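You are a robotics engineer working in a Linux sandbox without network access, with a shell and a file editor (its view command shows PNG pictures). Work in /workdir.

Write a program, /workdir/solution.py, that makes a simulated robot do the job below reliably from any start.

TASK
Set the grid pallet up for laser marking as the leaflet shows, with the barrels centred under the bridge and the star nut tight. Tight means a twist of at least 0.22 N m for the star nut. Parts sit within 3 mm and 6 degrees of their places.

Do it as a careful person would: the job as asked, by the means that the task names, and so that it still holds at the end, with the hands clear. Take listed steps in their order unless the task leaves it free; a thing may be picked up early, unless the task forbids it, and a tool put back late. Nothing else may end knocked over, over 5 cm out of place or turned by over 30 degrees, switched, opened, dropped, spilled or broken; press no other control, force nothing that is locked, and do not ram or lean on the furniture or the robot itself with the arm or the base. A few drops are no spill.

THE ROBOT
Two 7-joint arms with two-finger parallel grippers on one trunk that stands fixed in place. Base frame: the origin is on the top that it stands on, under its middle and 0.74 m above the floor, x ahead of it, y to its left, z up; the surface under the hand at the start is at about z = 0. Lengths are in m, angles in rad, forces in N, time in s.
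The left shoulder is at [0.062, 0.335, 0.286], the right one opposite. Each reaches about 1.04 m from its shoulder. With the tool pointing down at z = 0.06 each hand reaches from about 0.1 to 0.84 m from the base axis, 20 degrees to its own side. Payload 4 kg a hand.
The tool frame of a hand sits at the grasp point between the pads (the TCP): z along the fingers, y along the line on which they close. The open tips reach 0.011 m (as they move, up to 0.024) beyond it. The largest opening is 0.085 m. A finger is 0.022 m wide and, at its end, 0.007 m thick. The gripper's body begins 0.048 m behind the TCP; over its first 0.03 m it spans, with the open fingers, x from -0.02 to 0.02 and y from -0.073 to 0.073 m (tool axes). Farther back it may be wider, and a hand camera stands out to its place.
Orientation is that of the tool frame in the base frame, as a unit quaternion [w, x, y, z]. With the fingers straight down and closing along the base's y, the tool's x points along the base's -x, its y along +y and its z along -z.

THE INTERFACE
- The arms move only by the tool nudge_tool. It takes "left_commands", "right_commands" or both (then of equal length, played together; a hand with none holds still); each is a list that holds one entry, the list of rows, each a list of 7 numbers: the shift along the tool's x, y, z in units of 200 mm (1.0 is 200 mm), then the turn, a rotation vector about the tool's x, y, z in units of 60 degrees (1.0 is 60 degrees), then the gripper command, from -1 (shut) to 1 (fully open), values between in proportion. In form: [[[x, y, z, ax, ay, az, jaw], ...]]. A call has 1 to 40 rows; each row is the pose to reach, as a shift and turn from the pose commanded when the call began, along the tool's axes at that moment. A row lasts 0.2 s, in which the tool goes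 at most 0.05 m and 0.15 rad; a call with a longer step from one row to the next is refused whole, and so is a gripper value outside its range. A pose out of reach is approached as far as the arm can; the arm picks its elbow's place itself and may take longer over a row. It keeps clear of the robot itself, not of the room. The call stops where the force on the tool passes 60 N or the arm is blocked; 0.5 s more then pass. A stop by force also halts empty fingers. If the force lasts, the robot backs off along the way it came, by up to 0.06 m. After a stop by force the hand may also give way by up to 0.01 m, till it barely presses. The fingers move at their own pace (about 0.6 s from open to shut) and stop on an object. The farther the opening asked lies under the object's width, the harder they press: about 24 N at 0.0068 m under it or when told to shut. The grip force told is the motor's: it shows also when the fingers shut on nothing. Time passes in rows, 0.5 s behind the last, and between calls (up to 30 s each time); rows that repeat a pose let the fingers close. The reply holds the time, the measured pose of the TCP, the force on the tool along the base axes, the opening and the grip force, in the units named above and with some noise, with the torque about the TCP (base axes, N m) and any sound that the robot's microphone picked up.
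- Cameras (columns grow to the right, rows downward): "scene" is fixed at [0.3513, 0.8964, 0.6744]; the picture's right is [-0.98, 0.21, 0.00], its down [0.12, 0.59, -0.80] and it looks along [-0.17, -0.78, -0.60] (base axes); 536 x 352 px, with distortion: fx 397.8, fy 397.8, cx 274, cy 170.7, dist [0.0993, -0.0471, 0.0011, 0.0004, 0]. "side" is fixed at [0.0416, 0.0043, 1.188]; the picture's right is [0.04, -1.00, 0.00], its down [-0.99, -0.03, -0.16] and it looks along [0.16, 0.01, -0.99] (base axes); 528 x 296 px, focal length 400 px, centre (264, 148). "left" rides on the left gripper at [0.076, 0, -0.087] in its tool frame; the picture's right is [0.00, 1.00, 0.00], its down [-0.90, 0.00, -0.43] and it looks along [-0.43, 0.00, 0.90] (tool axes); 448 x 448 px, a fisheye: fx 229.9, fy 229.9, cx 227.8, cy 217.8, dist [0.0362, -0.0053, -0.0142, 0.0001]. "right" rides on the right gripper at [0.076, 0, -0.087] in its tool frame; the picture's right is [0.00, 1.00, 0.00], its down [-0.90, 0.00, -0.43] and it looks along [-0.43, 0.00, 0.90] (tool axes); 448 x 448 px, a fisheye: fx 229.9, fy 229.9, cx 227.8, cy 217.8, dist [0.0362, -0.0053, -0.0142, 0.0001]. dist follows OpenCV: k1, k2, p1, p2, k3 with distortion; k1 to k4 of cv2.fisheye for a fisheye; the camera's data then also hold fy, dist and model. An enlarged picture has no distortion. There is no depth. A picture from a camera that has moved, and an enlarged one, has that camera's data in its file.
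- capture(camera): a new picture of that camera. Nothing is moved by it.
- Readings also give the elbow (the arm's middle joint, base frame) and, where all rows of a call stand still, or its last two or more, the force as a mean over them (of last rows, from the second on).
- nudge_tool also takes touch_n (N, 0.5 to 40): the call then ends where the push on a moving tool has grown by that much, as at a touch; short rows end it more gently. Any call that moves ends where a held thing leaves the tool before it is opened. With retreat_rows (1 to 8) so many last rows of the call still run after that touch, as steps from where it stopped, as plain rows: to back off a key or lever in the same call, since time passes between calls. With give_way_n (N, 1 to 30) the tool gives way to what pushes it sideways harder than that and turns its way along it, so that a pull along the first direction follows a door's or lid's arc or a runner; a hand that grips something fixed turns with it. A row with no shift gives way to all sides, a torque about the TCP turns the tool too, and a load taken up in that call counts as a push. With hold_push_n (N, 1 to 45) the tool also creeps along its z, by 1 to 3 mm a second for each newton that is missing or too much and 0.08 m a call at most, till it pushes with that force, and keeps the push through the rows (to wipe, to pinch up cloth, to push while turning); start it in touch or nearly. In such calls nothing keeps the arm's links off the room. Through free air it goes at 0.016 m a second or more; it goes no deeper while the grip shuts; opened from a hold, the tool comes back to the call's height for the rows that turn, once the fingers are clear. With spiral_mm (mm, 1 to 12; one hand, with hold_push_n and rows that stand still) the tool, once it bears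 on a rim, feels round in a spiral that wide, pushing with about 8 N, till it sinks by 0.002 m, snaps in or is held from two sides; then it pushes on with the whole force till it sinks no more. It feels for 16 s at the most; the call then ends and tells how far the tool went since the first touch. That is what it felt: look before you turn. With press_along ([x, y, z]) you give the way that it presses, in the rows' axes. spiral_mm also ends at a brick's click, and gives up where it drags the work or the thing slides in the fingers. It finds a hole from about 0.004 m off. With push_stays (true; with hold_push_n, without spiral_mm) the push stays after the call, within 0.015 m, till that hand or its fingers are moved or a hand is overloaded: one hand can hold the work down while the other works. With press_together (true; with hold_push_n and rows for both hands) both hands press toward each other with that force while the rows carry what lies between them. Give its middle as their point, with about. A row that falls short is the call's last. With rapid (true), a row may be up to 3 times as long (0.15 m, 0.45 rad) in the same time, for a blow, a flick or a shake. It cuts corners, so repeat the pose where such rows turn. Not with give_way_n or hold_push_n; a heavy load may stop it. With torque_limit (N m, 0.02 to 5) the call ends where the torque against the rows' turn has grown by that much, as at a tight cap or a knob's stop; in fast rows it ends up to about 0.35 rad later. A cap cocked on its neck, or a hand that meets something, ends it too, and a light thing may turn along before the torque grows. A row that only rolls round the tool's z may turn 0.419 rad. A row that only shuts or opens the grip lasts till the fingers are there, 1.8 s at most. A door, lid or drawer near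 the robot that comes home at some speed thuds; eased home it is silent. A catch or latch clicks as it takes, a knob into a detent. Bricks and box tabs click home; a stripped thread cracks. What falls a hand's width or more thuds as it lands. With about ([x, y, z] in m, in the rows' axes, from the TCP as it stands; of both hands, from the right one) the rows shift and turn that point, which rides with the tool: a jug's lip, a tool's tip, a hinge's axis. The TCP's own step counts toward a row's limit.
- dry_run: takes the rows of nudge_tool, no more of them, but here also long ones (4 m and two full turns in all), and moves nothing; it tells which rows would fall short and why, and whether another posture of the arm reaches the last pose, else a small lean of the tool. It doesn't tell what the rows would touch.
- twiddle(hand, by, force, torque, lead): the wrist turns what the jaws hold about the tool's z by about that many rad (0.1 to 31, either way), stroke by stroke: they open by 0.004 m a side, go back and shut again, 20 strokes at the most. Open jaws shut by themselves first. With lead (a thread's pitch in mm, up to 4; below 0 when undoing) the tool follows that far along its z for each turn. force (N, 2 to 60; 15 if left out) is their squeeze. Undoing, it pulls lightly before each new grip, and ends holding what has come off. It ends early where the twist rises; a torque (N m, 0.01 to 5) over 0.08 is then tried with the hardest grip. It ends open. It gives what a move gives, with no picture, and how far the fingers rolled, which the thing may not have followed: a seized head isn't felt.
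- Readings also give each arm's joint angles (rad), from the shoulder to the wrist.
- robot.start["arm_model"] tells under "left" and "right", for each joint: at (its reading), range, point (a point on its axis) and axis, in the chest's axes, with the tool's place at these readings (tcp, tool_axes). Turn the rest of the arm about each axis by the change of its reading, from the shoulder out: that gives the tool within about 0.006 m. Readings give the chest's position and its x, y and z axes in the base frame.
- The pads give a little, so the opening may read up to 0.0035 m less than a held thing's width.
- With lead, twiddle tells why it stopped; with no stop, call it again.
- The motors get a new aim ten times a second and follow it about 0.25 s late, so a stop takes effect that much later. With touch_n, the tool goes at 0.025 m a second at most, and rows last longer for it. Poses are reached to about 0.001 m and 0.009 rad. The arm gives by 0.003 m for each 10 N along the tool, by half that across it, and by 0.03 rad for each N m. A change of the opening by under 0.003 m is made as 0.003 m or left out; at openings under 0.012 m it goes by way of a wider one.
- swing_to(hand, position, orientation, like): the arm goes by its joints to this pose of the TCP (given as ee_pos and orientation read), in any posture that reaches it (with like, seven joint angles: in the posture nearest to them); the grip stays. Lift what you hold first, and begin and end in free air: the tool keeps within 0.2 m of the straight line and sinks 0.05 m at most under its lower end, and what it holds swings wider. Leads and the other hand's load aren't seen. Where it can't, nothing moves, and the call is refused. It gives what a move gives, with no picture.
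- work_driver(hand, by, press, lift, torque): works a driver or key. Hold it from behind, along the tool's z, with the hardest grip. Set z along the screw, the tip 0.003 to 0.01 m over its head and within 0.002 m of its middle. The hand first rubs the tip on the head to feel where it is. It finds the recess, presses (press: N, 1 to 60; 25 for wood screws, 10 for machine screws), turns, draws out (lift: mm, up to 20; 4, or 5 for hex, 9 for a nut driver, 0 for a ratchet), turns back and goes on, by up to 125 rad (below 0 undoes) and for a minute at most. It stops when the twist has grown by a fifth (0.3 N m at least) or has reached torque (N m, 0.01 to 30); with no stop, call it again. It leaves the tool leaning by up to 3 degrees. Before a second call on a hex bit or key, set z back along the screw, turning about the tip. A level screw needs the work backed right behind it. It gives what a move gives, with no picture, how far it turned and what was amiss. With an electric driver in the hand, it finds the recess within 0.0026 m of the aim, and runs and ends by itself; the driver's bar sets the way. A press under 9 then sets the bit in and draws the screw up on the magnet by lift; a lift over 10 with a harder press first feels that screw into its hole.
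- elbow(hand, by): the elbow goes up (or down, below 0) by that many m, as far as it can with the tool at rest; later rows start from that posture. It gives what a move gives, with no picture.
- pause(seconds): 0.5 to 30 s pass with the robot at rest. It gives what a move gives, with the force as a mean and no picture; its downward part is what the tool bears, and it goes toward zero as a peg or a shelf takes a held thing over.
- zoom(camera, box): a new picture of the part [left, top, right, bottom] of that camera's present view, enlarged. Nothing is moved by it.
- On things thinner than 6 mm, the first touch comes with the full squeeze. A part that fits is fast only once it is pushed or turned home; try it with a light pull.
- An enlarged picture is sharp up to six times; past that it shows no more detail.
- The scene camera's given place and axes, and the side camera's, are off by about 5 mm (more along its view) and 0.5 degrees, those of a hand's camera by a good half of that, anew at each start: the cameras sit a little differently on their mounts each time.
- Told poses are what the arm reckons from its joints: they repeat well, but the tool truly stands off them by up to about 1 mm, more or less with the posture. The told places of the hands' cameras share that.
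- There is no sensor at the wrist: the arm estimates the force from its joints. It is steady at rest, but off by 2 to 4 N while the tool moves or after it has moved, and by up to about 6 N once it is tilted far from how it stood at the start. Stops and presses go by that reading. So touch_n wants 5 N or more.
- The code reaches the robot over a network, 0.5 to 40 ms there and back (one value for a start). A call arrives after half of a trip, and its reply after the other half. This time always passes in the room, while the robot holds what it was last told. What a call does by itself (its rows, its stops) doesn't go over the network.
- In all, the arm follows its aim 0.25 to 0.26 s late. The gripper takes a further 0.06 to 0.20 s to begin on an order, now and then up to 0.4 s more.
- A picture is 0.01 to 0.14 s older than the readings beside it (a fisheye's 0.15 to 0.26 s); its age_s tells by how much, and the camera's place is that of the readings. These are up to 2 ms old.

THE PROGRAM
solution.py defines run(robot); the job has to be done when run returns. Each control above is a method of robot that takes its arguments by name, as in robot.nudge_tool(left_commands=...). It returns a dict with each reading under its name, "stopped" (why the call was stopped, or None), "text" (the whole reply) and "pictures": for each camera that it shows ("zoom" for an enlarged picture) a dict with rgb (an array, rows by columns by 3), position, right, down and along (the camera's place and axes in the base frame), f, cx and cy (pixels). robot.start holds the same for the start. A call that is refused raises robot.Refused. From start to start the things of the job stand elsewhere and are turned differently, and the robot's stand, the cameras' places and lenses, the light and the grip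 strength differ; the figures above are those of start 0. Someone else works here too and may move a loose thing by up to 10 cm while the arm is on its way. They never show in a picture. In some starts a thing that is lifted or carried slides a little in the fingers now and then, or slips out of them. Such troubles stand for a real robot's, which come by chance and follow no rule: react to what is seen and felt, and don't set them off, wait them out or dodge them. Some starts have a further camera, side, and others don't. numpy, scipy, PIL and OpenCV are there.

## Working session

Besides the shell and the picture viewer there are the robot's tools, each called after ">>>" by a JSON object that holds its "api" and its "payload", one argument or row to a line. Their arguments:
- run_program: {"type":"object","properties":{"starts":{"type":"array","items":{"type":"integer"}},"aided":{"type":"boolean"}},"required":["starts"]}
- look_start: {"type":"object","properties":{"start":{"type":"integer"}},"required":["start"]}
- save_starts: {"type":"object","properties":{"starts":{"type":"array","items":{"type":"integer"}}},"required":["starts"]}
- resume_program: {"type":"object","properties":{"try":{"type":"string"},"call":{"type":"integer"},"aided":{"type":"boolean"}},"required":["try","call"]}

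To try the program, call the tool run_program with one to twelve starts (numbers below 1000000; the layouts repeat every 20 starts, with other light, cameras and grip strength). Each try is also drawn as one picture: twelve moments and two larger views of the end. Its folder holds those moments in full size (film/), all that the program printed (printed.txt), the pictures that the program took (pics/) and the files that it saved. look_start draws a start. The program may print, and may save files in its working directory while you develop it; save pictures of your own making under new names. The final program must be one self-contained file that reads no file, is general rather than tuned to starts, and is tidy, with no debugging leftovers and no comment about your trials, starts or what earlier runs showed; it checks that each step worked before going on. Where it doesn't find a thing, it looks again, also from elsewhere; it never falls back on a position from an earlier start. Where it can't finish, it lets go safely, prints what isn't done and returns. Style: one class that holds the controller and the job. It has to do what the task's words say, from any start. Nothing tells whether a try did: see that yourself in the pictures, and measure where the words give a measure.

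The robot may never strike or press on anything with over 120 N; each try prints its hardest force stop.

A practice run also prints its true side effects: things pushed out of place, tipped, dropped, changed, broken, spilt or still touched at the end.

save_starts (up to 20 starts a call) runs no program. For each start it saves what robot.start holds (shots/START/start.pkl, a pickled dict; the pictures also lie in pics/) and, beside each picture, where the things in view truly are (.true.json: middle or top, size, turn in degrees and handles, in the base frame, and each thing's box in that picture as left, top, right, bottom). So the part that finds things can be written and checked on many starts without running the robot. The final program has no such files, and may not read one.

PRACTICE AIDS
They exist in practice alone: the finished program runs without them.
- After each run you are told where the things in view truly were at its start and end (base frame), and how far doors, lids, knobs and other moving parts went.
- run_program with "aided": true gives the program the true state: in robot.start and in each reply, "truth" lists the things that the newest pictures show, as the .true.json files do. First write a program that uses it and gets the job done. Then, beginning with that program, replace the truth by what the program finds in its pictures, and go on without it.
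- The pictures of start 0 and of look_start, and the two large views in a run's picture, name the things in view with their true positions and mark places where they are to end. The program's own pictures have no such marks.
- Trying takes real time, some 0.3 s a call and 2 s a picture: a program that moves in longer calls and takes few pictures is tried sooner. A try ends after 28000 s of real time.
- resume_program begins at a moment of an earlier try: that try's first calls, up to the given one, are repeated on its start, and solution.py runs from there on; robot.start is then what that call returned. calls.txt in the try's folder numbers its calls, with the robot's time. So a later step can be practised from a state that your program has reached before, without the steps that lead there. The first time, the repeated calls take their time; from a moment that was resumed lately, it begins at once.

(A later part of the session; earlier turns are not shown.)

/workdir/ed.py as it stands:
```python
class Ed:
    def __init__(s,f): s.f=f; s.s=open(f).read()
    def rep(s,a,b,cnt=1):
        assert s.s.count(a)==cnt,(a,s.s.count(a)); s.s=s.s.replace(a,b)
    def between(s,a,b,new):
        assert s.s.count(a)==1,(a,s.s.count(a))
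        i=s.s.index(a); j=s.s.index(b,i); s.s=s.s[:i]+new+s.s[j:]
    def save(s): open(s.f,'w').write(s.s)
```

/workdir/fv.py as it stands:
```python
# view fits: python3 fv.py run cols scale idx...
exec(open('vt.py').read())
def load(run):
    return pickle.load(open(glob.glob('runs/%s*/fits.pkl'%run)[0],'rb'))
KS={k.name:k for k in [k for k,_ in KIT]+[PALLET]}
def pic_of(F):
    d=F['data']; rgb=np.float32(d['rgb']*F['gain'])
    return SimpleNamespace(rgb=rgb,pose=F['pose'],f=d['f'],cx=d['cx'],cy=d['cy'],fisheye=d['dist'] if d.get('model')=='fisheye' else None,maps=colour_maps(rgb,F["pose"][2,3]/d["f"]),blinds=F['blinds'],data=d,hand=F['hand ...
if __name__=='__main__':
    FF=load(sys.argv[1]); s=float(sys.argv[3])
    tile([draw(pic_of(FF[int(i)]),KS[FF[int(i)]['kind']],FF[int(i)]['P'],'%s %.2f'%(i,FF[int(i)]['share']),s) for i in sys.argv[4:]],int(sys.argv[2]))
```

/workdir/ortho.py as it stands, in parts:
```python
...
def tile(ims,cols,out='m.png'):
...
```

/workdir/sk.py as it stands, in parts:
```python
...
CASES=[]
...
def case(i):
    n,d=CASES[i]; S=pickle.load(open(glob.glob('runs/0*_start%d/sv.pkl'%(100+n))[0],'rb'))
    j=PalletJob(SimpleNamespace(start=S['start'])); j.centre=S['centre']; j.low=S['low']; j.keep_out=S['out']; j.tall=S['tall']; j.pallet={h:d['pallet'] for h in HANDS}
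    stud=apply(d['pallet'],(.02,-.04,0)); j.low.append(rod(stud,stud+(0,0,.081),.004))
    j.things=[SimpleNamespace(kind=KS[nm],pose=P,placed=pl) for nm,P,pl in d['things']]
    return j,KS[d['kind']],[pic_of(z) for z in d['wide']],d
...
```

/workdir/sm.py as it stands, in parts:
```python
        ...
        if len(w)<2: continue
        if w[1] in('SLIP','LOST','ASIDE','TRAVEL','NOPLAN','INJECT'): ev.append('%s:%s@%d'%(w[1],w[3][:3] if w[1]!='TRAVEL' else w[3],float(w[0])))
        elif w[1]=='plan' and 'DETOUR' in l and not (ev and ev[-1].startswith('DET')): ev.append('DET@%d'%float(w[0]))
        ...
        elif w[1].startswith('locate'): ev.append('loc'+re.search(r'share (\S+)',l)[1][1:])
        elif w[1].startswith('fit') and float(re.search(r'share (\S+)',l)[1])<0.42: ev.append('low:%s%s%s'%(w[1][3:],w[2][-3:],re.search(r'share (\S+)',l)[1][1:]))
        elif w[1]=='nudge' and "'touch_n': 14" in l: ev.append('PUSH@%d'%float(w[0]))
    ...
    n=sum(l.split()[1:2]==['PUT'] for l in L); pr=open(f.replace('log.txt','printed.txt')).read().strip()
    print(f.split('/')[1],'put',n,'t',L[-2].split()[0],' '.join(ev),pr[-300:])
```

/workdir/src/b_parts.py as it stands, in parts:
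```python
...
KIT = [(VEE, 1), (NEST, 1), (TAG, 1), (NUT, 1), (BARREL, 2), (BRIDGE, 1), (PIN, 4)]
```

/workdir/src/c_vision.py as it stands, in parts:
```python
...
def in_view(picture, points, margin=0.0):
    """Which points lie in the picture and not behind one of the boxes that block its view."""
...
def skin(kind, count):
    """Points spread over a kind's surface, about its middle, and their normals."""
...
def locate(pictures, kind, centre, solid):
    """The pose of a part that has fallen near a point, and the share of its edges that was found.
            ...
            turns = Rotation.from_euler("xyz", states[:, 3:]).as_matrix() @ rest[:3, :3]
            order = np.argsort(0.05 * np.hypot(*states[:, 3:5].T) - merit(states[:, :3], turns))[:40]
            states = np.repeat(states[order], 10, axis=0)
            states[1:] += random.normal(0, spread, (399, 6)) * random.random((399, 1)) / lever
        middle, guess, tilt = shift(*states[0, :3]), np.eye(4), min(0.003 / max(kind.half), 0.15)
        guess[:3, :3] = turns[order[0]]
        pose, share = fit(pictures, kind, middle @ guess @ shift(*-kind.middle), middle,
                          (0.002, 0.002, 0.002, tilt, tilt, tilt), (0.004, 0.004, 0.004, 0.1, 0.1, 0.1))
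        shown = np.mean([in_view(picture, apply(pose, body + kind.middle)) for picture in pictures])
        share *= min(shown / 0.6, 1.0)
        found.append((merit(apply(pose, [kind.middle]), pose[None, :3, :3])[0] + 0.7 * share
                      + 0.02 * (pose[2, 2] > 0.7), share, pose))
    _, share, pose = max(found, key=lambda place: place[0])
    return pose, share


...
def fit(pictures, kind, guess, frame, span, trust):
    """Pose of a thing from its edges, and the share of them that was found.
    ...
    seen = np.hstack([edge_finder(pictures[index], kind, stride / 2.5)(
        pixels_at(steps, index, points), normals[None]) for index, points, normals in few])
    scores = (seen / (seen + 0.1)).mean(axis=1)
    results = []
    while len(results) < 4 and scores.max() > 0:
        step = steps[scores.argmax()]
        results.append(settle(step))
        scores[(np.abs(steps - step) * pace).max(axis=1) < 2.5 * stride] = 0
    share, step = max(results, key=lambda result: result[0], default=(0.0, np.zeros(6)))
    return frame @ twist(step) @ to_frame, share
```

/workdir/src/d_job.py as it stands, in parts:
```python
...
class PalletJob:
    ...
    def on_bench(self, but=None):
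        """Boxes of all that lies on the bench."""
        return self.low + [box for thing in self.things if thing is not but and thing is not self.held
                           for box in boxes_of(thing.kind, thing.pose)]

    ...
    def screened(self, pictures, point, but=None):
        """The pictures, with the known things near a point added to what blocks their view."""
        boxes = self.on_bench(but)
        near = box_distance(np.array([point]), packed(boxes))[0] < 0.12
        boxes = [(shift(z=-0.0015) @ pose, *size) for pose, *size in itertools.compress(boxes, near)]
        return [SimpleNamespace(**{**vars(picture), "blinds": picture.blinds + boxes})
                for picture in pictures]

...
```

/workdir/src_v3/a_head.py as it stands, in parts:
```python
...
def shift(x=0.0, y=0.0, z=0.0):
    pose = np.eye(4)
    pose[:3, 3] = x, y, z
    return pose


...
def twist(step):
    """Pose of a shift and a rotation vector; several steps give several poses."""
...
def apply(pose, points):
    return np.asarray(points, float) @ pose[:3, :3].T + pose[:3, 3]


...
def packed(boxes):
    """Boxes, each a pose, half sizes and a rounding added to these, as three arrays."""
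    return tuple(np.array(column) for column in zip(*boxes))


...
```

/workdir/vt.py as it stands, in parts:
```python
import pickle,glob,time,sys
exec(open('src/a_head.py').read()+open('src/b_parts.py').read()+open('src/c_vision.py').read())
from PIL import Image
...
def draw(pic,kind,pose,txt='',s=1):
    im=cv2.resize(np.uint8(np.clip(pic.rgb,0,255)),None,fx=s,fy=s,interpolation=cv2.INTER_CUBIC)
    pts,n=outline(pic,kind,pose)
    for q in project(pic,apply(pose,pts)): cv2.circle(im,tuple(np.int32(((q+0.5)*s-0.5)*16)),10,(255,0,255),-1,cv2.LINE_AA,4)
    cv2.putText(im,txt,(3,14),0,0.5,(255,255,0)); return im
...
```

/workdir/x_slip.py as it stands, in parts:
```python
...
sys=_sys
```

>>> {"api": "run_program", "payload": {
  "starts": [120,129,131,132],
  "aided": true
}}

```text
start 120: the program ran to its end; ended at 1271 s after 652 calls; force stops 0; side effects: none; picture: runs/021_start120/film.png
truly, at the start (base frame, m): locating pin middle [0.221, 0.047, 0.015], turned -160.0 degrees; locating pin middle [0.436, 0.275, 0.015], turned 73.0 degrees; locating pin middle [0.163, 0.281, 0.015], turned 158.0 degrees; locating pin middle [0.208, 0.235, 0.015], turned 168.0 degrees; sensor barrel middle [0.29, -0.347, 0.018], turned -90.0 degrees; sensor barrel middle [0.29, -0.399, 0.018], turned -90.0 degrees; plate nest middle [0.236, 0.137, 0.013], turned -140.0 degrees; vee block middle [0.378, 0.402, 0.014], turned -146.0 degrees; blank tag middle [0.293, -0.259, 0.016], turned -87.0 degrees; clamp bridge middle [0.457, -0.39, 0.01], turned -16.0 degrees; star nut middle [0.146, -0.192, 0.013], turned 39.0 degrees; leaflet middle [0.608, -0.025, 0.133], turned -92.0 degrees
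truly, at the end (base frame, m): locating pin middle [0.39, 0.02, 0.023], turned -58.0 degrees; locating pin middle [0.39, -0.1, 0.023], turned -91.0 degrees; sensor barrel middle [0.389, -0.01, 0.052], turned -90.0 degrees; sensor barrel middle [0.391, -0.07, 0.052], turned -90.0 degrees; plate nest middle [0.31, 0.019, 0.033], turned -89.0 degrees; vee block middle [0.389, -0.04, 0.034], turned 90.0 degrees; blank tag middle [0.31, 0.019, 0.044], turned -89.0 degrees; clamp bridge middle [0.391, -0.041, 0.061], turned 90.0 degrees; star nut middle [0.39, -0.04, 0.083], turned -15.0 degrees

start 129: the program ran to its end; ended at 2118 s after 1142 calls; force stops 0; side effects: mp barrel on the floor; picture: runs/021_start129/film.png
truly, at the start (base frame, m): locating pin middle [0.14, 0.352, 0.015], turned -58.0 degrees; locating pin middle [0.224, 0.116, 0.015], turned 49.0 degrees; locating pin middle [0.219, 0.231, 0.015], turned -36.0 degrees; locating pin middle [0.101, 0.197, 0.015], turned -116.0 degrees; sensor barrel middle [0.29, -0.347, 0.018], turned -90.0 degrees; sensor barrel middle [0.29, -0.399, 0.018], turned -90.0 degrees; plate nest middle [0.354, 0.217, 0.013], turned -71.0 degrees; vee block middle [0.391, 0.396, 0.014], turned -145.0 degrees; blank tag middle [0.29, -0.253, 0.016], turned -90.0 degrees; clamp bridge middle [0.349, -0.149, 0.011], turned -2.0 degrees; star nut middle [0.151, -0.138, 0.013], turned -136.0 degrees; leaflet middle [0.569, 0.066, 0.133], turned -92.0 degrees
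truly, at the end (base frame, m): sensor barrel middle [0.39, -0.07, 0.053], turned 90.0 degrees; sensor barrel middle [0.462, -0.703, -0.731], turned 72.0 degrees; plate nest middle [0.31, 0.021, 0.033], turned -90.0 degrees; vee block middle [0.391, -0.04, 0.034], turned -90.0 degrees; blank tag middle [0.31, 0.021, 0.044], turned 90.0 degrees; clamp bridge middle [0.349, -0.149, 0.011], turned -3.0 degrees; star nut middle [0.151, -0.138, 0.013], turned -136.0 degrees
Not done: it found no way there; nothing moved. Still to be set up: sensor barrel, clamp bridge, star nut.

start 131: the program ran to its end; ended at 1861 s after 1078 calls; force stops 0; side effects: none; picture: runs/021_start131/film.png
truly, at the start (base frame, m): locating pin middle [0.314, -0.009, 0.015], turned -31.0 degrees; locating pin middle [0.474, -0.129, 0.015], turned -158.0 degrees; locating pin middle [0.413, -0.026, 0.015], turned 75.0 degrees; locating pin middle [0.09, -0.085, 0.015], turned -83.0 degrees; sensor barrel middle [0.29, -0.547, 0.018], turned -90.0 degrees; sensor barrel middle [0.29, -0.599, 0.018], turned -90.0 degrees; plate nest middle [0.108, 0.19, 0.013], turned -96.0 degrees; vee block middle [0.5, 0.147, 0.014], turned -4.0 degrees; blank tag middle [0.29, -0.453, 0.016], turned -90.0 degrees; clamp bridge middle [0.417, -0.67, 0.01], turned 171.0 degrees; star nut middle [0.427, -0.474, 0.013], turned -89.0 degrees; leaflet middle [0.599, -0.195, 0.133], turned -89.0 degrees
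truly, at the end (base frame, m): locating pin middle [0.31, -0.22, 0.023], turned 94.0 degrees; locating pin middle [0.329, -0.252, 0.026], turned -82.0 degrees; sensor barrel middle [0.39, -0.211, 0.053], turned -90.0 degrees; sensor barrel middle [0.391, -0.271, 0.053], turned 90.0 degrees; plate nest middle [0.31, -0.18, 0.033], turned -90.0 degrees; vee block middle [0.39, -0.241, 0.034], turned -90.0 degrees; blank tag middle [0.31, -0.18, 0.044], turned 90.0 degrees; clamp bridge middle [0.389, -0.24, 0.062], turned 90.0 degrees; star nut middle [0.49, -0.396, 0.017], turned 169.0 degrees
Not done: the star nut could not be put in its place. Still to be set up: star nut.

start 132: the program ran to its end; ended at 1743 s after 859 calls; force stops 0; side effects: none; picture: runs/021_start132/film.png
truly, at the start (base frame, m): locating pin middle [0.368, 0.249, 0.015], turned 99.0 degrees; locating pin middle [0.422, 0.042, 0.015], turned -127.0 degrees; locating pin middle [0.19, 0.293, 0.015], turned 22.0 degrees; locating pin middle [0.452, 0.18, 0.015], turned 106.0 degrees; sensor barrel middle [0.29, -0.447, 0.018], turned -90.0 degrees; sensor barrel middle [0.29, -0.499, 0.018], turned -90.0 degrees; plate nest middle [0.1, 0.12, 0.013], turned -27.0 degrees; vee block middle [0.406, 0.087, 0.014], turned -179.0 degrees; blank tag middle [0.29, -0.353, 0.016], turned -90.0 degrees; clamp bridge middle [0.382, -0.301, 0.01], turned 68.0 degrees; star nut middle [0.18, -0.385, 0.013], turned 5.0 degrees; leaflet middle [0.613, -0.121, 0.133], turned -92.0 degrees
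truly, at the end (base frame, m): locating pin middle [0.39, -0.08, 0.023], turned -160.0 degrees; locating pin middle [0.39, -0.2, 0.023], turned -54.0 degrees; locating pin middle [0.31, -0.04, 0.023], turned 81.0 degrees; locating pin middle [0.31, -0.12, 0.023], turned 118.0 degrees; sensor barrel middle [0.39, -0.11, 0.052], turned -90.0 degrees; sensor barrel middle [0.39, -0.17, 0.052], turned -90.0 degrees; plate nest middle [0.31, -0.08, 0.033], turned -90.0 degrees; vee block middle [0.39, -0.14, 0.034], turned -90.0 degrees; blank tag middle [0.311, -0.081, 0.044], turned -90.0 degrees; clamp bridge middle [0.389, -0.139, 0.061], turned 89.0 degrees; star nut middle [0.39, -0.14, 0.083], turned 107.0 degrees
```

```bash
cd /workdir && python3 sm.py 021 | sed 's/low:[^ ]* //g' | cut -c1-900
```

```text
021_start120 put 11 t 1263.7 STOP@125 TRAVEL:False@126 SLIP:pin@126 LOST:pin@128 loc.17 loc.56 DET@206 TRAVEL:True@230 TRAVEL:True@242 TRAVEL:True@376 TRAVEL:True@457 INJECT:bri@635 TRAVEL:False@635 SLIP:bri@635 TRAVEL:True@639 LOST:bri@650 TRAVEL:True@662 TRAVEL:True@666 loc.15 TRAVEL:True@690 TRAVEL:True@696 loc.64 DET@726 STOP@763 TRAVEL:False@764 SLIP:bri@764 LOST:bri@766 TRAVEL:True@779 TRAVEL:True@813 loc.73 TRAVEL:True@821 DET@833 TRAVEL:True@855 TRAVEL:True@867 LOST:bri@878 TRAVEL:True@890 TRAVEL:True@894 loc.12 TRAVEL:True@923 loc.22 TRAVEL:True@930 loc.46 DET@943 DET@951 TRAVEL:True@966 DET@975 TRAVEL:True@998 TRAVEL:True@1010 TRAVEL:True@1023 
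021_start129 put 8 t 2117.8 INJECT:blo@261 TRAVEL:False@261 SLIP:blo@261 LOST:blo@262 TRAVEL:True@283 loc.52 DET@308 TRAVEL:True@341 TRAVEL:True@351 TRAVEL:True@365 INJECT:nes@402 TRAVEL:False@402 SLIP:nes@402 LOST:nes@403 loc.69 DET@442 INJECT:tag@554 TRAVEL:False@554 SLIP:tag@554 LOST:tag@570 loc.52 DET@596 LOST:tag@613 TRAVEL:True@629 TRAVEL:True@634 TRAVEL:True@637 TRAVEL:True@642 loc.80 LOST:tag@666 TRAVEL:True@679 TRAVEL:True@681 loc.80 DET@693 STOP@706 LOST:tag@710 TRAVEL:True@756 loc.79 DET@757 LOST:tag@785 TRAVEL:True@801 TRAVEL:True@807 TRAVEL:True@809 TRAVEL:True@815 loc.84 DET@821 LOST:tag@844 TRAVEL:True@852 TRAVEL:True@857 TRAVEL:True@860 TRAVEL:True@865 loc.84 DET@872 LOST:tag@892 TRAVEL:True@900 TRAVEL:True@905 TRAVEL:True@908 TRAVEL:True@913 loc.81 DET@920 LOST:tag@940 TRAVEL:True@948 TRAVEL:True@953 TRAVEL:True@956 TRAVEL:True@961 loc.82 DET@968 LOST:tag@988 TRAVEL:True
021_start131 put 10 t 1860.9 INJECT:pin@197 TRAVEL:False@197 SLIP:pin@197 LOST:pin@213 TRAVEL:True@250 loc.27 TRAVEL:True@257 loc.22 loc.36 TRAVEL:True@322 loc.13 TRAVEL:True@328 loc.22 DET@340 STOP@365 TRAVEL:False@371 SLIP:pin@371 LOST:pin@372 TRAVEL:True@393 TRAVEL:True@395 loc.32 loc.01 loc.20 LOST:nes@605 TRAVEL:True@610 TRAVEL:True@634 loc.68 INJECT:nes@658 TRAVEL:False@658 SLIP:nes@658 LOST:nes@660 TRAVEL:True@663 loc.43 TRAVEL:True@724 loc.00 TRAVEL:True@752 loc.16 TRAVEL:True@759 loc.51 DET@771 TRAVEL:True@796 DET@805 LOST:nes@826 loc.00 loc.70 TRAVEL:True@967 STOP@975 SLIP:tag@976 LOST:tag@978 TRAVEL:True@979 TRAVEL:True@1003 loc.79 TRAVEL:True@1008 INJECT:bar@1058 TRAVEL:False@1058 SLIP:bar@1058 TRAVEL:True@1073 LOST:bar@1074 TRAVEL:True@1076 TRAVEL:True@1101 loc.61 TRAVEL:True@1108 TRAVEL:True@1198 TRAVEL:True@1231 TRAVEL:True@1250 INJECT:nut@1264 TRAVEL:False@1264 SLIP:nut@1
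021_start132 put 11 t 1742.7 INJECT:pin@164 TRAVEL:False@164 SLIP:pin@164 LOST:pin@180 loc.43 loc.00 loc.00 loc.00 TRAVEL:True@265 loc.17 DET@278 TRAVEL:True@309 INJECT:pin@411 TRAVEL:False@411 SLIP:pin@411 LOST:pin@413 TRAVEL:True@461 loc.54 DET@462 TRAVEL:True@481 INJECT:blo@539 TRAVEL:False@539 SLIP:blo@539 LOST:blo@540 TRAVEL:True@558 loc.33 loc.00 TRAVEL:True@616 loc.02 TRAVEL:True@622 loc.17 TRAVEL:True@651 loc.20 DET@652 LOST:blo@678 TRAVEL:True@692 TRAVEL:True@695 loc.33 TRAVEL:True@724 loc.12 TRAVEL:True@743 loc.28 TRAVEL:True@770 loc.11 loc.18 DET@811 LOST:blo@827 TRAVEL:True@841 TRAVEL:True@844 loc.33 loc.23 loc.31 TRAVEL:True@929 loc.15 TRAVEL:True@957 loc.41 DET@958 TRAVEL:True@990 DET@999 TRAVEL:True@1021 TRAVEL:True@1034 TRAVEL:True@1047 TRAVEL:True@1069 TRAVEL:True@1082 TRAVEL:True@1101 TRAVEL:True@1149 TRAVEL:True@1164 TRAVEL:True@1179 TRAVEL:True@1193 TRAVEL:True@1216 T
```

```bash
cd /workdir && python3 - <<'E'
from ed import Ed
e=Ed('sm.py'); e.rep("        if w[1] in('SLIP'","        if w[1]=='TRAVEL' and w[3]=='True': el=max(el,float(w[-1])); continue\n        if w[1]=='TRAVEL' and 'INJECT' in ev[-1:][0:1].__repr__(): continue\n        if w[1] in('SLIP'")
e.rep("ev=[]","ev=[]; el=0"); e.rep("'t',L[-2]","'elb',el,'t',L[-2]"); e.rep("elif w[1].startswith('fit') and","elif '-l' in sys.argv and w[1].startswith('fit') and"); e.save()
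E
python3 sm.py 021; cat lg.sh
```

```text
021_start120 put 11 elb 0.34 t 1263.7 STOP@125 TRAVEL:False@126 SLIP:pin@126 LOST:pin@128 loc.17 loc.56 DET@206 INJECT:bri@635 SLIP:bri@635 LOST:bri@650 loc.15 loc.64 DET@726 STOP@763 TRAVEL:False@764 SLIP:bri@764 LOST:bri@766 loc.73 DET@833 LOST:bri@878 loc.12 loc.22 loc.46 DET@943 
021_start129 put 8 elb 0.39 t 2117.8 INJECT:blo@261 SLIP:blo@261 LOST:blo@262 loc.52 DET@308 INJECT:nes@402 SLIP:nes@402 LOST:nes@403 loc.69 DET@442 INJECT:tag@554 SLIP:tag@554 LOST:tag@570 loc.52 DET@596 LOST:tag@613 loc.80 LOST:tag@666 loc.80 DET@693 STOP@706 LOST:tag@710 loc.79 DET@757 LOST:tag@785 loc.84 DET@821 LOST:tag@844 loc.84 DET@872 LOST:tag@892 loc.81 DET@920 LOST:tag@940 loc.82 DET@968 LOST:tag@988 loc.84 DET@1015 LOST:tag@1059 loc.82 LOST:tag@1106 loc.84 INJECT:bar@1194 SLIP:bar@1194 LOST:bar@1209 loc.10 loc.08 loc.13 loc.08 loc.06 loc.19 loc.00 loc.03 loc.01 loc.07 loc.06 loc.28 loc.16 loc.14 loc.03 loc.02 loc.18 loc.00 loc.00 loc.06 loc.12 loc.12 loc.00 loc.00 loc.03 loc.06 Not done: it found no way there; nothing moved. Still to be set up: sensor barrel, clamp bridge, star nut.
021_start131 put 10 elb 0.33 t 1860.9 INJECT:pin@197 SLIP:pin@197 LOST:pin@213 loc.27 loc.22 loc.36 loc.13 loc.22 DET@340 STOP@365 TRAVEL:False@371 SLIP:pin@371 LOST:pin@372 loc.32 loc.01 loc.20 LOST:nes@605 loc.68 INJECT:nes@658 SLIP:nes@658 LOST:nes@660 loc.43 loc.00 loc.16 loc.51 DET@771 LOST:nes@826 loc.00 loc.70 STOP@975 SLIP:tag@976 LOST:tag@978 loc.79 INJECT:bar@1058 SLIP:bar@1058 LOST:bar@1074 loc.61 INJECT:nut@1264 SLIP:nut@1264 LOST:nut@1265 loc.00 loc.00 loc.00 loc.00 Not done: the star nut could not be put in its place. Still to be set up: star nut.
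021_start132 put 11 elb 0.4 t 1742.7 INJECT:pin@164 SLIP:pin@164 LOST:pin@180 loc.43 loc.00 loc.00 loc.00 loc.17 DET@278 INJECT:pin@411 SLIP:pin@411 LOST:pin@413 loc.54 DET@462 INJECT:blo@539 SLIP:blo@539 LOST:blo@540 loc.33 loc.00 loc.02 loc.17 loc.20 DET@652 LOST:blo@678 loc.33 loc.12 loc.28 loc.11 loc.18 DET@811 LOST:blo@827 loc.33 loc.23 loc.31 loc.15 loc.41 DET@958 INJECT:nut@1320 SLIP:nut@1320 LOST:nut@1321 loc.73 DET@1402 
#!/bin/bash
# lg.sh run from to
f=$(ls /workdir/runs/$1/log.txt); awk -v a=${2:-0} -v b=${3:-99999} '$1+0>=a && $1+0<=b' $f | grep -v -E "settle|jaws|lower left" | sed -E "s/ +/ /g; s/\[ /[/g; s/\{'touch_n': ([0-9]+)\}/t\1/; s/ \((left|right) hand\)//; s/ t [0-9.]+$//" | cut -c1-${4:-210}
```

```bash
cd /workdir && ./lg.sh 021_start129 550 790 190 | grep -v "pallet share" | grep -v "TRAVEL.*True" | grep -v settle
```

```text
 554.6 INJECT blank tag row 12 of 15
 554.6 TRAVEL left False [-5.8 1.2 1.8 -4.2 -1.3 0.8] elbow off 0.06
 554.6 SLIP blank tag tool [311.3 13.7 83.9]
 570.4 fit#59 nk tag x3 share 0.36 step [7.1 -11.6 2.7 -50.7 -35. -5.5] [317.1 8.5 46.2] yaw -90.5 tilt 3.5| true [317. -33. 48.] yaw -90.0 tilt 4
 570.4 LOST blank tag at [310. 20.1 43.5]
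 583.2 SEEK#2 blank tag truth [([317, -33, 48], -90.0, 4)]
 596.8 locate#60 nk tag at [310. 20.1 43.5] share 0.52 [316.8 -15.6 47.5] yaw -90.1 tilt 5.2| true [317. -33. 48.] yaw -90.0 tilt 4
 596.8 sought ta[316 -15 47]T0t nu[151 -135 12] ba[291 -397 18] ba[
 596.8 REVIEW
 596.8 plan blank tag DETOUR [400. 358.] cost 2.6 left lean 0.12>0.04 w 50 open 70 grip [0.1 0. 22.9] q7 -2.3 0.1 cpu 0.9
 603.7 fit#61 nk tag share 0.57 step [0.4 -8.4 -0. -0. -0. -2.9] [317.1 -24. 47.5] yaw -90.3 tilt 5.2| true [317. -33. 48.] yaw -90.0 tilt 4
 603.7 plan blank tag DETOUR [400. 358.] cost 2.7 left lean 0.12>0.04 w 50 open 70 grip [-19.9 0. 22.9] q7 -2.3 0.1 cpu 1.3
 606.9 nudge t8 -> [317.4 -2.8 67.2] F [0.6, -0.3, 2.5] w 70.4 
 613.8 LOST blank tag at [317.1 -24. 47.5]
 635.8 SEEK#3 blank tag truth [([325, -33, 48], -94.0, 0)]
 649.6 locate#62 nk tag at [317.1 -24. 47.5] share 0.80 [325.4 -32.7 48.3] yaw -93.8 tilt 1.5| true [325. -33. 48.] yaw -94.0 tilt 0
 649.6 sought ta[325 -32 48] nu[151 -135 12] ba[291 -397 18] ba[29
 649.6 plan blank tag FINAL cost 2.5 right lean -0.00>-0.00 w 50 open 70 grip [-20. -0. 21.7] q7 2.5 -0.6 cpu 0.9
 656.6 fit#63 nk tag share 0.94 step [-0.1 0.2 -0.1 -0.8 0. -1. ] [325.3 -32.5 48.2] yaw -93.9 tilt 0.0| true [325. -33. 48.] yaw -94.0 tilt 0
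 656.6 plan blank tag FINAL cost 2.4 right lean -0.00>0.00 w 50 open 70 grip [-20. 0. 21.7] q7 2.5 -0.6 cpu 0.9
 659.5 nudge t8 -> [326.5 -13.2 69.4] F [0.3, 1.2, 0.3] w 70.4 
 666.2 LOST blank tag at [325.3 -32.5 48.2]
 680.0 SEEK#4 blank tag truth [([308, -31, 48], -92.0, 4)]
 693.6 locate#64 nk tag at [325.3 -32.5 48.2] share 0.80 [308.8 -31.5 48. ] yaw -91.9 tilt 4.4| true [308. -31. 48.] yaw -92.0 tilt 4
 693.6 sought ta[308 -31 48]T0t nu[151 -135 12] ba[291 -397 18] ba[
 693.6 plan blank tag DETOUR [160. 98.] cost 2.9 right lean -0.12>-0.04 w 50 open 70 grip [19.9 0. 22.9] q7 2.6 0.2 cpu 1.6
 701.0 fit#65 nk tag share 0.91 step [-0.3 0.4 -0.2 -1.6 0.1 -1.3] [308.5 -31.1 47.9] yaw -92.0 tilt 4.5| true [308. -31. 48.] yaw -92.0 tilt 4
 701.0 plan blank tag DETOUR [160. 98.] cost 2.9 right lean -0.12>-0.04 w 50 open 70 grip [19.9 0. 22.9] q7 2.6 0.2 cpu 1.6
 704.4 nudge t8 -> [308.3 -49.4 70.2] F [-0.5, 0.3, -0.4] w 70.4 
 706.2 nudge {} -> row 2: the held thing left the tool [308.1 -50.7 72.7] F [-0.6, 0.7, -0.7] w 0.0 
 710.8 LOST blank tag at [308.5 -31.1 47.9]
 734.9 SEEK#5 blank tag truth [([311, -64, 40], -93.0, 19)]
 757.5 locate#66 nk tag at [306.5 -63.1 21.5] share 0.79 [310.9 -64.6 39.7] yaw 86.5 tilt 19.4| true [311. -64. 40.] yaw -93.0 tilt 19
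 757.5 sought ta[310 -64 39]T0t nu[151 -135 12] ba[291 -397 18] ba[
 757.5 plan blank tag DETOUR [160. -2.] cost 2.4 left lean -0.25>0.09 w 50 open 70 grip [4.1 0. 23.7] q7 -2.7 -0.1 cpu 0.9
 775.6 fit#67 nk tag share 0.93 step [-0.1 0.1 -0.2 0.6 0.2 3.1] [310.8 -64.5 39.5] yaw 86.7 tilt 19.4| true [311. -64. 40.] yaw -93.0 tilt 19
 775.6 plan blank tag DETOUR [160. -2.] cost 2.0 left lean -0.25>0.09 w 50 open 70 grip [4.1 0. 23.7] q7 -2.7 -0.1 cpu 0.8
 778.0 nudge t8 -> [310.4 -68.4 61.7] F [1.3, 0.3, 1.6] w 69.9 
 785.4 LOST blank tag at [310.8 -64.5 39.5]
```

```bash
cd /workdir && awk '$1+0>=600 && $1+0<=1195' runs/021_start129/log.txt | grep -E "plan|jaws|lower left|SEEK|PUT|touch_n" | sed -E "s/ +/ /g; s/\[ /[/g; s/\{'touch_n': ([0-9]+)\}/t\1/; s/q7.*//; s/blank tag//" | uniq | cut -c1-150 | awk '{k=$2; if(k=="plan"){p=$0; next} if(p){print p; p=""} print}'
```

```text
 603.7 plan  DETOUR [400. 358.] cost 2.7 left lean 0.12>0.04 w 50 open 70 grip [-19.9 0. 22.9] 
 606.9 nudge t8 -> [317.4 -2.8 67.2] F [0.6, -0.3, 2.5] w 70.4 
 608.8 lower left 0.0
 610.7 jaws 0.0 -> 0.0 N 28.4
 612.7 jaws 70.0 -> 69.9 N 0.0
 635.8 SEEK#3  truth [([325, -33, 48], -94.0, 0)]
 656.6 plan  FINAL cost 2.4 right lean -0.00>0.00 w 50 open 70 grip [-20. 0. 21.7] 
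 659.5 nudge t8 -> [326.5 -13.2 69.4] F [0.3, 1.2, 0.3] w 70.4 
 661.0 lower left 1.0
 663.3 jaws 0.0 -> 0.0 N 28.1
 665.3 jaws 70.0 -> 69.9 N 0.1
 680.0 SEEK#4  truth [([308, -31, 48], -92.0, 4)]
 701.0 plan  DETOUR [160. 98.] cost 2.9 right lean -0.12>-0.04 w 50 open 70 grip [19.9 0. 22.9] 
 704.4 nudge t8 -> [308.3 -49.4 70.2] F [-0.5, 0.3, -0.4] w 70.4 
 706.2 lower left -0.5
 708.1 jaws 0.0 -> 0.0 N 27.8
 709.8 jaws 70.0 -> 69.9 N 0.1
 734.9 SEEK#5  truth [([311, -64, 40], -93.0, 19)]
 775.6 plan  DETOUR [160. -2.] cost 2.0 left lean -0.25>0.09 w 50 open 70 grip [4.1 0. 23.7] 
 778.0 nudge t8 -> [310.4 -68.4 61.7] F [1.3, 0.3, 1.6] w 69.9 
 780.8 lower left -0.1
 782.3 jaws 0.0 -> 0.0 N 27.9
 784.2 jaws 70.0 -> 69.9 N 0.0
 808.1 SEEK#6  truth [([319, -65, 39], -90.0, 19)]
 829.6 plan  DETOUR [160. 98.] cost 2.7 right lean 0.25>-0.09 w 50 open 70 grip [4.1 0. 23.7] 
 832.7 nudge t8 -> [319.2 -68.2 61.5] F [-1.3, 0.7, 1.0] w 69.9 
 835.4 lower left -0.0
 841.2 jaws 0.0 -> 0.0 N 18.9
 843.7 jaws 70.0 -> 70.4 N 0.0
 858.4 SEEK#7  truth [([329, -65, 39], -90.0, 19)]
 880.6 plan  DETOUR [440. -262.] cost 3.9 right lean 0.40>0.06 w 50 open 70 grip [22.3 0. 24.9] 
 885.8 nudge t8 -> [329.7 -51.4 68.9] F [-0.4, 1.1, 2.6] w 70.4 
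 887.9 lower left 0.2
 889.8 jaws 0.0 -> 0.0 N 28.1
 891.7 jaws 70.0 -> 69.9 N 0.1
 906.7 SEEK#8  truth [([332, -66, 39], -89.0, 18)]
 929.0 plan  DETOUR [440. -262.] cost 4.3 right lean 0.40>0.07 w 50 open 70 grip [22.2 0. 24.9] 
 933.5 nudge t8 -> [332.9 -53.2 68.4] F [-1.1, 0.1, 1.2] w 70.4 
 935.9 lower left -0.0
 937.6 jaws 0.0 -> 0.0 N 28.2
 939.5 jaws 70.0 -> 69.9 N 0.0
 954.6 SEEK#9  truth [([342, -67, 39], -88.0, 18)]
 976.6 plan  DETOUR [440. -262.] cost 5.5 right lean 0.25>-0.08 w 50 open 56 grip [38.9 -0. 23.7] 
 981.6 nudge t8 -> [341. -36.6 72. ] F [0.4, -0.2, 1.5] w 55.9 
 983.5 lower left -0.6
 985.2 jaws 0.0 -> 0.0 N 28.2
 987.2 jaws 56.0 -> 56.4 N 0.0
1001.9 SEEK#10  truth [([343, -70, 38], -100.0, 17)]
1024.1 plan  DETOUR [440. -262.] cost 11.3 right lean 0.40>0.11 w 50 open 56 grip [-28.2 0. 22.2] 
1028.5 nudge t8 -> [346.7 -49.7 66.4] F [-0.6, 1.7, 1.8] w 56.4 
1030.8 lower left -0.3
1032.2 jaws 0.0 -> 49.7 N 37.1
1040.8 nudge t6 -> row 7 (right hand): TOUCH [412.8 -260.9 23.5] F [-1.8, 0.5, 1.0] w 49.9 
1042.8 lower left 9.1
1044.3 jaws 62.0 -> 62.3 N 0.0
1050.9 plan  FINAL cost 0.3 right lean -0.00>0.00 w 50 open 70 grip [0. 0. 21.4] 
1052.8 nudge t8 -> [441. -260.7 21.1] F [-1.0, 0.9, 1.2] w 70.4 
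1054.5 lower left -0.4
1056.2 jaws 0.0 -> 0.0 N 29.0
1058.2 jaws 70.0 -> 70.4 N 0.0
1074.9 SEEK#11  truth [([448, -360, 2], -3.0, 0)]
1096.7 plan  FINAL cost 0.3 right lean -0.00>0.00 w 50 open 70 grip [-0. -0. 21.4] 
1099.3 nudge t8 -> [448.2 -360. 21.3] F [-0.4, 1.2, 0.8] w 70.4 
1101.0 lower left -0.2
1102.9 jaws 0.0 -> 0.0 N 27.9
1104.9 jaws 70.0 -> 69.9 N 0.0
1122.1 SEEK#12  truth [([448, -356, 2], -3.0, 0)]
1143.5 plan  FINAL cost 0.3 right lean -0.00>0.00 w 50 open 70 grip [0. 0. 21.5] 
1145.5 nudge t8 -> [448.2 -357. 21.2] F [-0.9, 0.9, 1.0] w 69.9 
1147.3 lower left -0.3
1148.9 jaws 0.0 -> 49.9 N 38.0
1165.6 nudge t6 -> row 9 (right hand): TOUCH [309.9 20.5 63.6] F [-0.9, 1.6, 2.1] w 49.9 
1167.9 lower left 8.1
1169.0 jaws 62.0 -> 62.1 N 0.2
1172.5 PUT  tries 14
1178.6 plan sensor barrel FINAL cost 3.4 right lean 0.25>0.25 w 18 open 38 grip [30.4 -0. 21.9] 
1181.3 nudge t8 -> [320.6 -400.4 40. ] F [-0.5, 2.3, 1.4] w 38.0 
1183.4 lower left 0.2
1184.6 jaws 0.0 -> 17.9 N 38.2
1194.8 jaws 0.0 -> 0.0 N 27.2
```

```bash
cd /workdir && ./lg.sh 021_start131 195 600 200 | grep -v "pallet share" | grep -v "TRAVEL.*True" | sed 's/q7.*//' | head -70
```

```text
 197.0 INJECT locating pin row 12 of 14
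 197.0 TRAVEL left False [-0.2 -0.1 0. -3. -0.7 -3.4] elbow off 0.08
 197.0 SLIP locating pin tool [311.6 -219.7 81.6]
 213.6 fit#20 ng pin x3 share 0.28 step [-7.2 0.4 -0.2 -1.8 -7.6 -0. ] [303.4 -219.6 22.8] yaw -44.6 tilt 0.4| true [292. -195. 26.] yaw 154.0 tilt 90
 213.6 LOST locating pin at [310.6 -220. 23. ]
 226.3 SEEK#0 locating pin truth [([390, -300, 23], 71.0, 0), ([474, -129, 15], -158.0, 0), ([390, -180, 23], -4.0, 0), ([292, -195, 26], 154.0, 90)]
 251.2 locate#21 ng pin at [373.6 -71.7 35. ] share 0.27 [371. -60.1 15.8] yaw -51.5 tilt 60.4| true [390. -180. 23.] yaw -4.0 tilt 0
 269.6 locate#22 ng pin at [369.6 -337.7 35. ] share 0.22 [373.5 -345.7 13.6] yaw -16.7 tilt 15.3| true [390. -300. 23.] yaw 71.0 tilt 0
 296.6 locate#23 ng pin at [293.6 -195.7 26. ] share 0.36 [291.9 -195.3 26.6] yaw 153.3 tilt 89.9| true [292. -195. 26.] yaw 154.0 tilt 90
 323.7 locate#24 ng pin at [485.6 -129.7 35. ] share 0.13 [513.2 -135.1 37.8] yaw 72.2 tilt 114.3| true [474. -129. 15.] yaw -158.0 tilt 0
 340.4 locate#25 ng pin at [465.6 -129.7 35. ] share 0.22 [474.1 -129.5 16. ] yaw 121.0 tilt 2.4| true [474. -129. 15.] yaw -158.0 tilt 0
 340.4 sought pi[291 -195 26]T1 bl[499 148 14] ne[111 188 13] ta[289
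 340.4 REVIEW
 340.4 plan locating pin DETOUR [200. -200.] cost 4.5 left lean 0.70>-0.87 w 12 open 32 grip [-21.4 -0. 35.6] 
 356.7 fit#26 ng pin share 0.58 step [1. -0.5 0. -0.4 0.2 -2.8] [292.9 -195.8 26. ] yaw -115.8 tilt 90.0| true [292. -195. 26.] yaw 154.0 tilt 90
 356.7 plan locating pin DETOUR [200. -200.] cost 4.1 left lean 0.70>-0.87 w 12 open 32 grip [-21.4 -0. 35.6] 
 359.5 nudge t8 -> [301.5 -177.5 47.6] F [-4.4, 1.9, 0.9] w 31.5 
 363.7 fit#27 ng pin share 0.53 step [-1.5 -0.7 0.1 -0. -0.2 -2.8] [292.9 -197.5 26.1] yaw -116.1 tilt 90.0| true [292. -195. 26.] yaw 163.0 tilt 90
 365.0 nudge {} -> row 30: the held thing left the tool [334.3 -237.2 134. ] F [-0.2, 3.6, -0.7] w 0.0 
 371.4 TRAVEL left False [-22. 120.1 72.8 -414.7 235.4 438.2] elbow off 0.18
 371.4 SLIP locating pin tool [334.3 -237.2 134. ]
 372.3 LOST locating pin at [200. -200. 15.]
 394.3 SEEK#1 locating pin truth [([390, -300, 23], 71.0, 0), ([474, -129, 15], -158.0, 0), ([390, -180, 23], -4.0, 0), ([329, -246, 26], 97.0, 90)]
 407.8 locate#28 ng pin at [328.3 -245.2 26. ] share 0.32 [328.6 -246.2 27.3] yaw 23.8 tilt 87.1| true [329. -246. 26.] yaw 97.0 tilt 90
 434.9 locate#29 ng pin at [200. -200. 15.] share 0.01 [194.7 -202.9 -19.1] yaw -104.1 tilt 89.9| true [329. -246. 26.] yaw 97.0 tilt 90
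 463.0 locate#30 ng pin at [384.3 -305.2 55. ] share 0.20 [392.7 -305. 26. ] yaw -95.4 tilt 32.4| true [390. -300. 23.] yaw 71.0 tilt 0
 463.0 fit#31 ng pin x3 share 0.47 step [-0.4 0.4 0.5 0.3 0.9 0.1] [389.5 -299.5 23.5] yaw 0.0 tilt 0.1| true [390. -300. 23.] yaw 71.0 tilt 0
 463.0 sought pi[389 -299 23] bl[499 148 14] ne[111 188 13] ta[289 -
 463.0 REVIEW
 463.0 plan locating pin FINAL cost 5.8 right lean 0.60>0.60 w 12 open 32 grip [7.2 -7.2 46. ] 
 473.5 fit#32 ng pin share 0.52 step [0. -0.6 0. 0. 0. 0. ] [389.5 -300.1 23.5] yaw 0.0 tilt 0.0| true [390. -300. 23.] yaw 71.0 tilt 0
 473.5 plan locating pin FINAL cost 5.9 right lean 0.40>0.40 w 12 open 32 grip [7. 0. 46.4] 
 480.3 fit#33 ng pin share 0.56 step [0.4 -0.1 0. -0. 0.1 -0. ] [389.9 -300.2 23.5] yaw 0.0 tilt 0.0| true [390. -300. 23.] yaw 71.0 tilt 0
 480.3 plan locating pin FINAL cost 5.4 right lean 0.40>0.40 w 12 open 32 grip [7. 0. 46.4] 
 485.2 nudge t8 -> [396.8 -300.6 55.3] F [0.8, -2.2, 1.5] w 32.3 
 489.2 fit#34 ng pin share 0.41 step [-0. -1. -0. 0.8 0.1 -0.1] [389.8 -301.3 23.5] yaw 0.0 tilt 0.1| true [390. -300. 23.] yaw 71.0 tilt 2
 493.8 fit#35 ng pin share 0.49 step [-0. -0. 0.1 1.4 4.4 -0.1] [310.6 -219.8 55.5] yaw 22.3 tilt 0.4| true [311. -219. 55.] yaw 93.0 tilt 2
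 496.9 nudge t6 -> row 11: TOUCH [316. -217.1 55.2] F [0.4, -2.6, 1.2] w 12.2 
 504.0 fit#37 ng pin share 0.62 step [0.1 0.1 0. -0.1 0.1 0. ] [309.9 -220.2 23.4] yaw 22.5 tilt 0.0| true [310. -220. 23.] yaw 94.0 tilt 0
 504.0 PUT locating pin tries 4
 504.0 plan locating pin FINAL cost 1.8 left lean -0.00>-0.00 w 12 open 32 grip [-0. 0. 44.] 
 518.6 fit#38 ng pin share 0.67 step [0. 0.3 0.1 -0.4 0.1 0. ] [475. -127.7 15.1] yaw -11.2 tilt 0.0| true [474. -129. 15.] yaw -158.0 tilt 0
 518.6 plan locating pin FINAL cost 1.3 left lean -0.00>0.00 w 12 open 32 grip [-0. 0. 44.] 
 522.9 nudge t8 -> [475.2 -127. 43.6] F [1.2, 1.2, -3.1] w 31.5 
 527.1 fit#39 ng pin share 0.58 step [-0.1 -1.9 -0. -1.5 -0. 0.2] [475.2 -126.6 16.2] yaw -11.2 tilt 0.1| true [474. -128. 15.] yaw -158.0 tilt 0
 534.0 fit#40 ng pin share 0.66 step [-0.4 0.1 -0.3 -1.4 -1.6 -0.1] [310. -139.7 54.2] yaw 112.8 tilt 0.3| true [310. -140. 54.] yaw -34.0 tilt 0
 539.2 nudge t6 -> row 13: TOUCH [310.4 -140.2 52.6] F [0.4, 3.1, -0.9] w 11.8 
 547.0 fit#42 ng pin share 0.88 step [-0.2 -0.5 0. 0.1 -0.1 -0. ] [309.5 -140.2 23.6] yaw 112.9 tilt 0.0| true [310. -140. 23.] yaw -34.0 tilt 0
 547.0 PUT locating pin tries 2
 547.0 plan vee block FINAL cost 1.0 left lean -0.00>-0.00 w 40 open 60 grip [0. 0. 29.2] 
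 551.8 fit#43 block share 0.85 step [0.2 -1.3 -0.2 0. -0.4 -8.2] [499.2 146.7 13.8] yaw -3.6 tilt 0.0| true [500. 147. 14.] yaw -4.0 tilt 0
 551.8 plan vee block FINAL cost 0.8 left lean -0.00>0.00 w 40 open 60 grip [0. 0. 29.2] 
 553.5 nudge t8 -> [499.3 146.4 29.2] F [2.8, -0.9, -0.5] w 60.4 
 558.9 fit#44 block share 0.76 step [-0.6 -1. -0. 0. 0.4 0.4] [498.5 145.3 14.1] yaw -3.5 tilt 0.1| true [500. 146. 14.] yaw -4.0 tilt 0
 567.1 fit#45 block share 0.76 step [0.2 -0.1 -0.9 0. 7. 1.4] [390.4 -239.7 118. ] yaw -89.4 tilt 0.3| true [390. -241. 119.] yaw -90.0 tilt 0
 571.6 nudge t6 -> row 40: TOUCH [390.5 -239.7 49.8] F [-0.6, -0.3, -4.5] w 39.9 
 584.6 fit#47 block share 0.84 step [0. -0.2 -0.2 -0.5 0. -2. ] [389.9 -239.6 33.8] yaw -89.7 tilt 0.0| true [390. -241. 34.] yaw -90.0 tilt 0
 584.6 PUT vee block tries 2
 584.6 plan plate nest FINAL cost 1.8 right lean -0.12>-0.12 w 38 open 57 grip [-2. 0. 28.6] 
```

```bash
cd /workdir && cat > fa.py <<'E'
# all views of fits: python3 fa.py run scale idx...
exec(open('fv.py').read().split("if __name__")[0])
FF=load(sys.argv[1]); s=float(sys.argv[2]); ims=[]
for i in sys.argv[3:]:
    F=FF[int(i)]
    for p in F['all']: ims.append(draw(pic_of(p),KS[F['kind']],F['P'],'%s %.2f'%(i,F['share']),s))
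tile(ims,6 if s<.6 else 3)
E
python3 fa.py 021_start131 0.55 23 28 25 26 27 32
```

```text
(no output)
```

View /workdir/m.png

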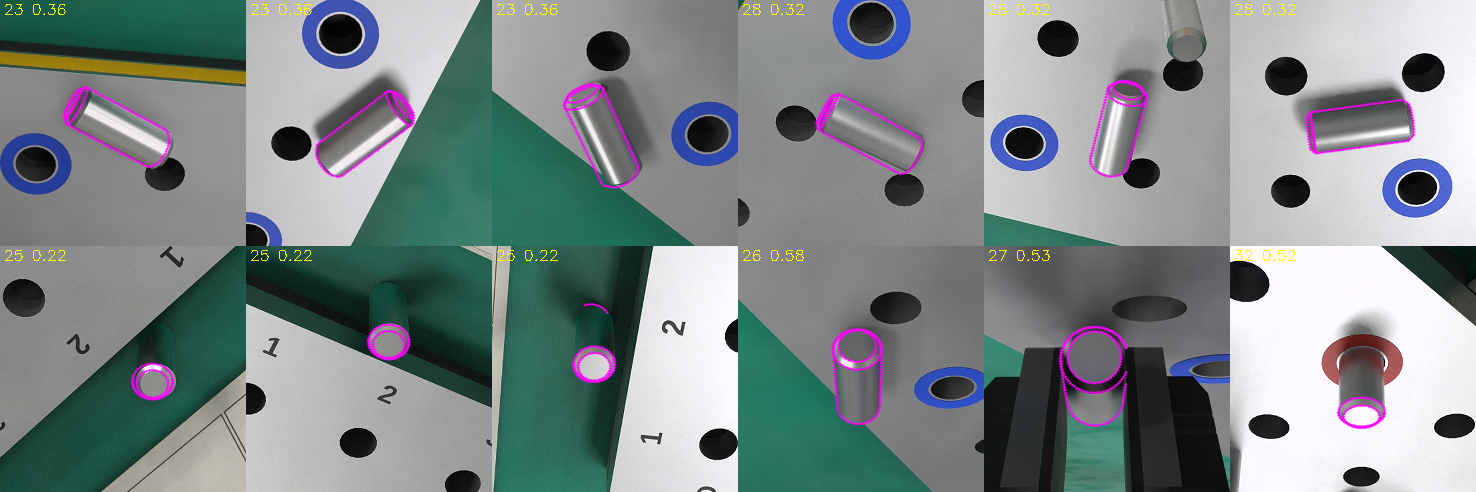

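```bash
cd /workdir && python3 - <<'E'
from ed import Ed
e=Ed('src/c_vision.py')
e.rep('''        shown = np.mean([in_view(picture, apply(pose, body + kind.middle)) for picture in pictures])
        share *= min(shown / 0.6, 1.0)
''','')
e.rep('''    share, step = max(results, key=lambda result: result[0], default=(0.0, np.zeros(6)))
    return frame @ twist(step) @ to_frame, share''','''    share, step = max(results, key=lambda result: result[0], default=(0.0, np.zeros(6)))
    pose = frame @ twist(step) @ to_frame
    if len(pictures) > 1:       # views disagree by up to a millimetre, so each is judged by itself
        body = apply(pose, skin(kind, 100)[0] + kind.middle)
        share = np.mean([fit([picture], kind, pose, frame, np.zeros(6), np.repeat([0.0005, 0.005], 3))[1]
                         * min(in_view(picture, body).mean() / 0.6, 1.0) for picture in pictures])
    return pose, share''')
e.save()
E
cat > sk4.py <<'E'
exec(open('sk.py').read().split("if __name__=='__main__':\n    for r")[0])
def one(i):
    j,k,W,d=case(i); c=np.array(d['true']['centre']); Z=[pic_of(z) for z in d['zoom']]
    solid=packed([(shift(z=-0.001)@pose,*size) for pose,*size in j.on_bench()]); out=[]
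    P,sh=locate(j.screened(Z,c),k,c+(.003,-.003,0),solid); m=apply(P,k.middle)
    return k.name,'d%d'%i,1e3*np.linalg.norm(m-c),sh,0
FF=[(f,i,F) for f in sorted(glob.glob('runs/0[12][18]_*/fits.pkl')) for i,F in enumerate(pickle.load(open(f,'rb'))) if 'solid' in F and F['share']>.1]
def two(i):
    f,n,F=FF[i]; k=KS[F['kind']]; P,sh=locate([pic_of(p) for p in F['all']],k,F['centre'],F['solid']); m=apply(P,k.middle)
    e=min([np.linalg.norm(m-t['centre']) for t in F['truth'] if t['name']==k.name]+[1])
    return k.name,'%s#%d'%(f.split('start')[1][:-9],n),e*1e3,sh,min([np.linalg.norm((F['centre']-t['centre'])[:2]) for t in F['truth'] if t['name']==k.name]+[1])*1e3
with Pool(2) as p:
    R=p.map(one,range(len(CASES)))+p.map(two,range(len(FF)))
for k,_ in KIT:
    r=sorted([x for x in R if x[0]==k.name],key=lambda x:x[3])
    print(k.name,'\n  good',' '.join('%d'%(100*x[3])+('(%s)'%x[1] if x[3]<.5 else '') for x in r if x[2]<3.5),'\n  off ',' '.join('%d(%s e%d)'%(100*x[3],x[1],x[2]) for x in r if x[2]>=3.5 and x[4]<30),'\n  none',' '.join('%d'%(100*x[3])+('(%s)'%x[1] if x[3]>.35 else '') for x in r if x[2]>=3.5 and x[4]>=30))
E
time python3 sk4.py
```

```text
vee block 
  good 56 57 63 69 
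  off  33(132#57 e9) 33(132#63 e9) 33(132#51 e9) 
  none 10 11 14 16 17 17 22 29 32 42(132#67)
plate nest 
  good 60 60 69 70 72 72 73 77 77 
  off   
  none 16
blank tag 
  good 86 86 87 88 89 89 89 90 90 91 92 93 93 94 96 
  off   
  none 55(129#60)
star nut 
  good 64 74 75 82 87 
  off  26(d6 e9) 
  none 
sensor barrel 
  good 49(d4) 55 55 55 60 67 68 70 
  off  27(d24 e5) 35(d28 e25) 
  none 10 13 14 14 15 16 18 18 19 25 26 27
clamp bridge 
  good 70 78 79 79 80 80 81 
  off   
  none 12 15 22 47(120#89)
locating pin 
  good 23(132#22) 33(131#25) 33(131#24) 37(131#23) 45(132#16) 47(131#28) 54 59 60 68 71 
  off  21(131#30 e4) 48(d12 e15) 
  none 0 6 8 9 9 9 11 11 17 25 26 27 28
real	3m36.892s
user	6m59.949s
sys	0m4.202s
```

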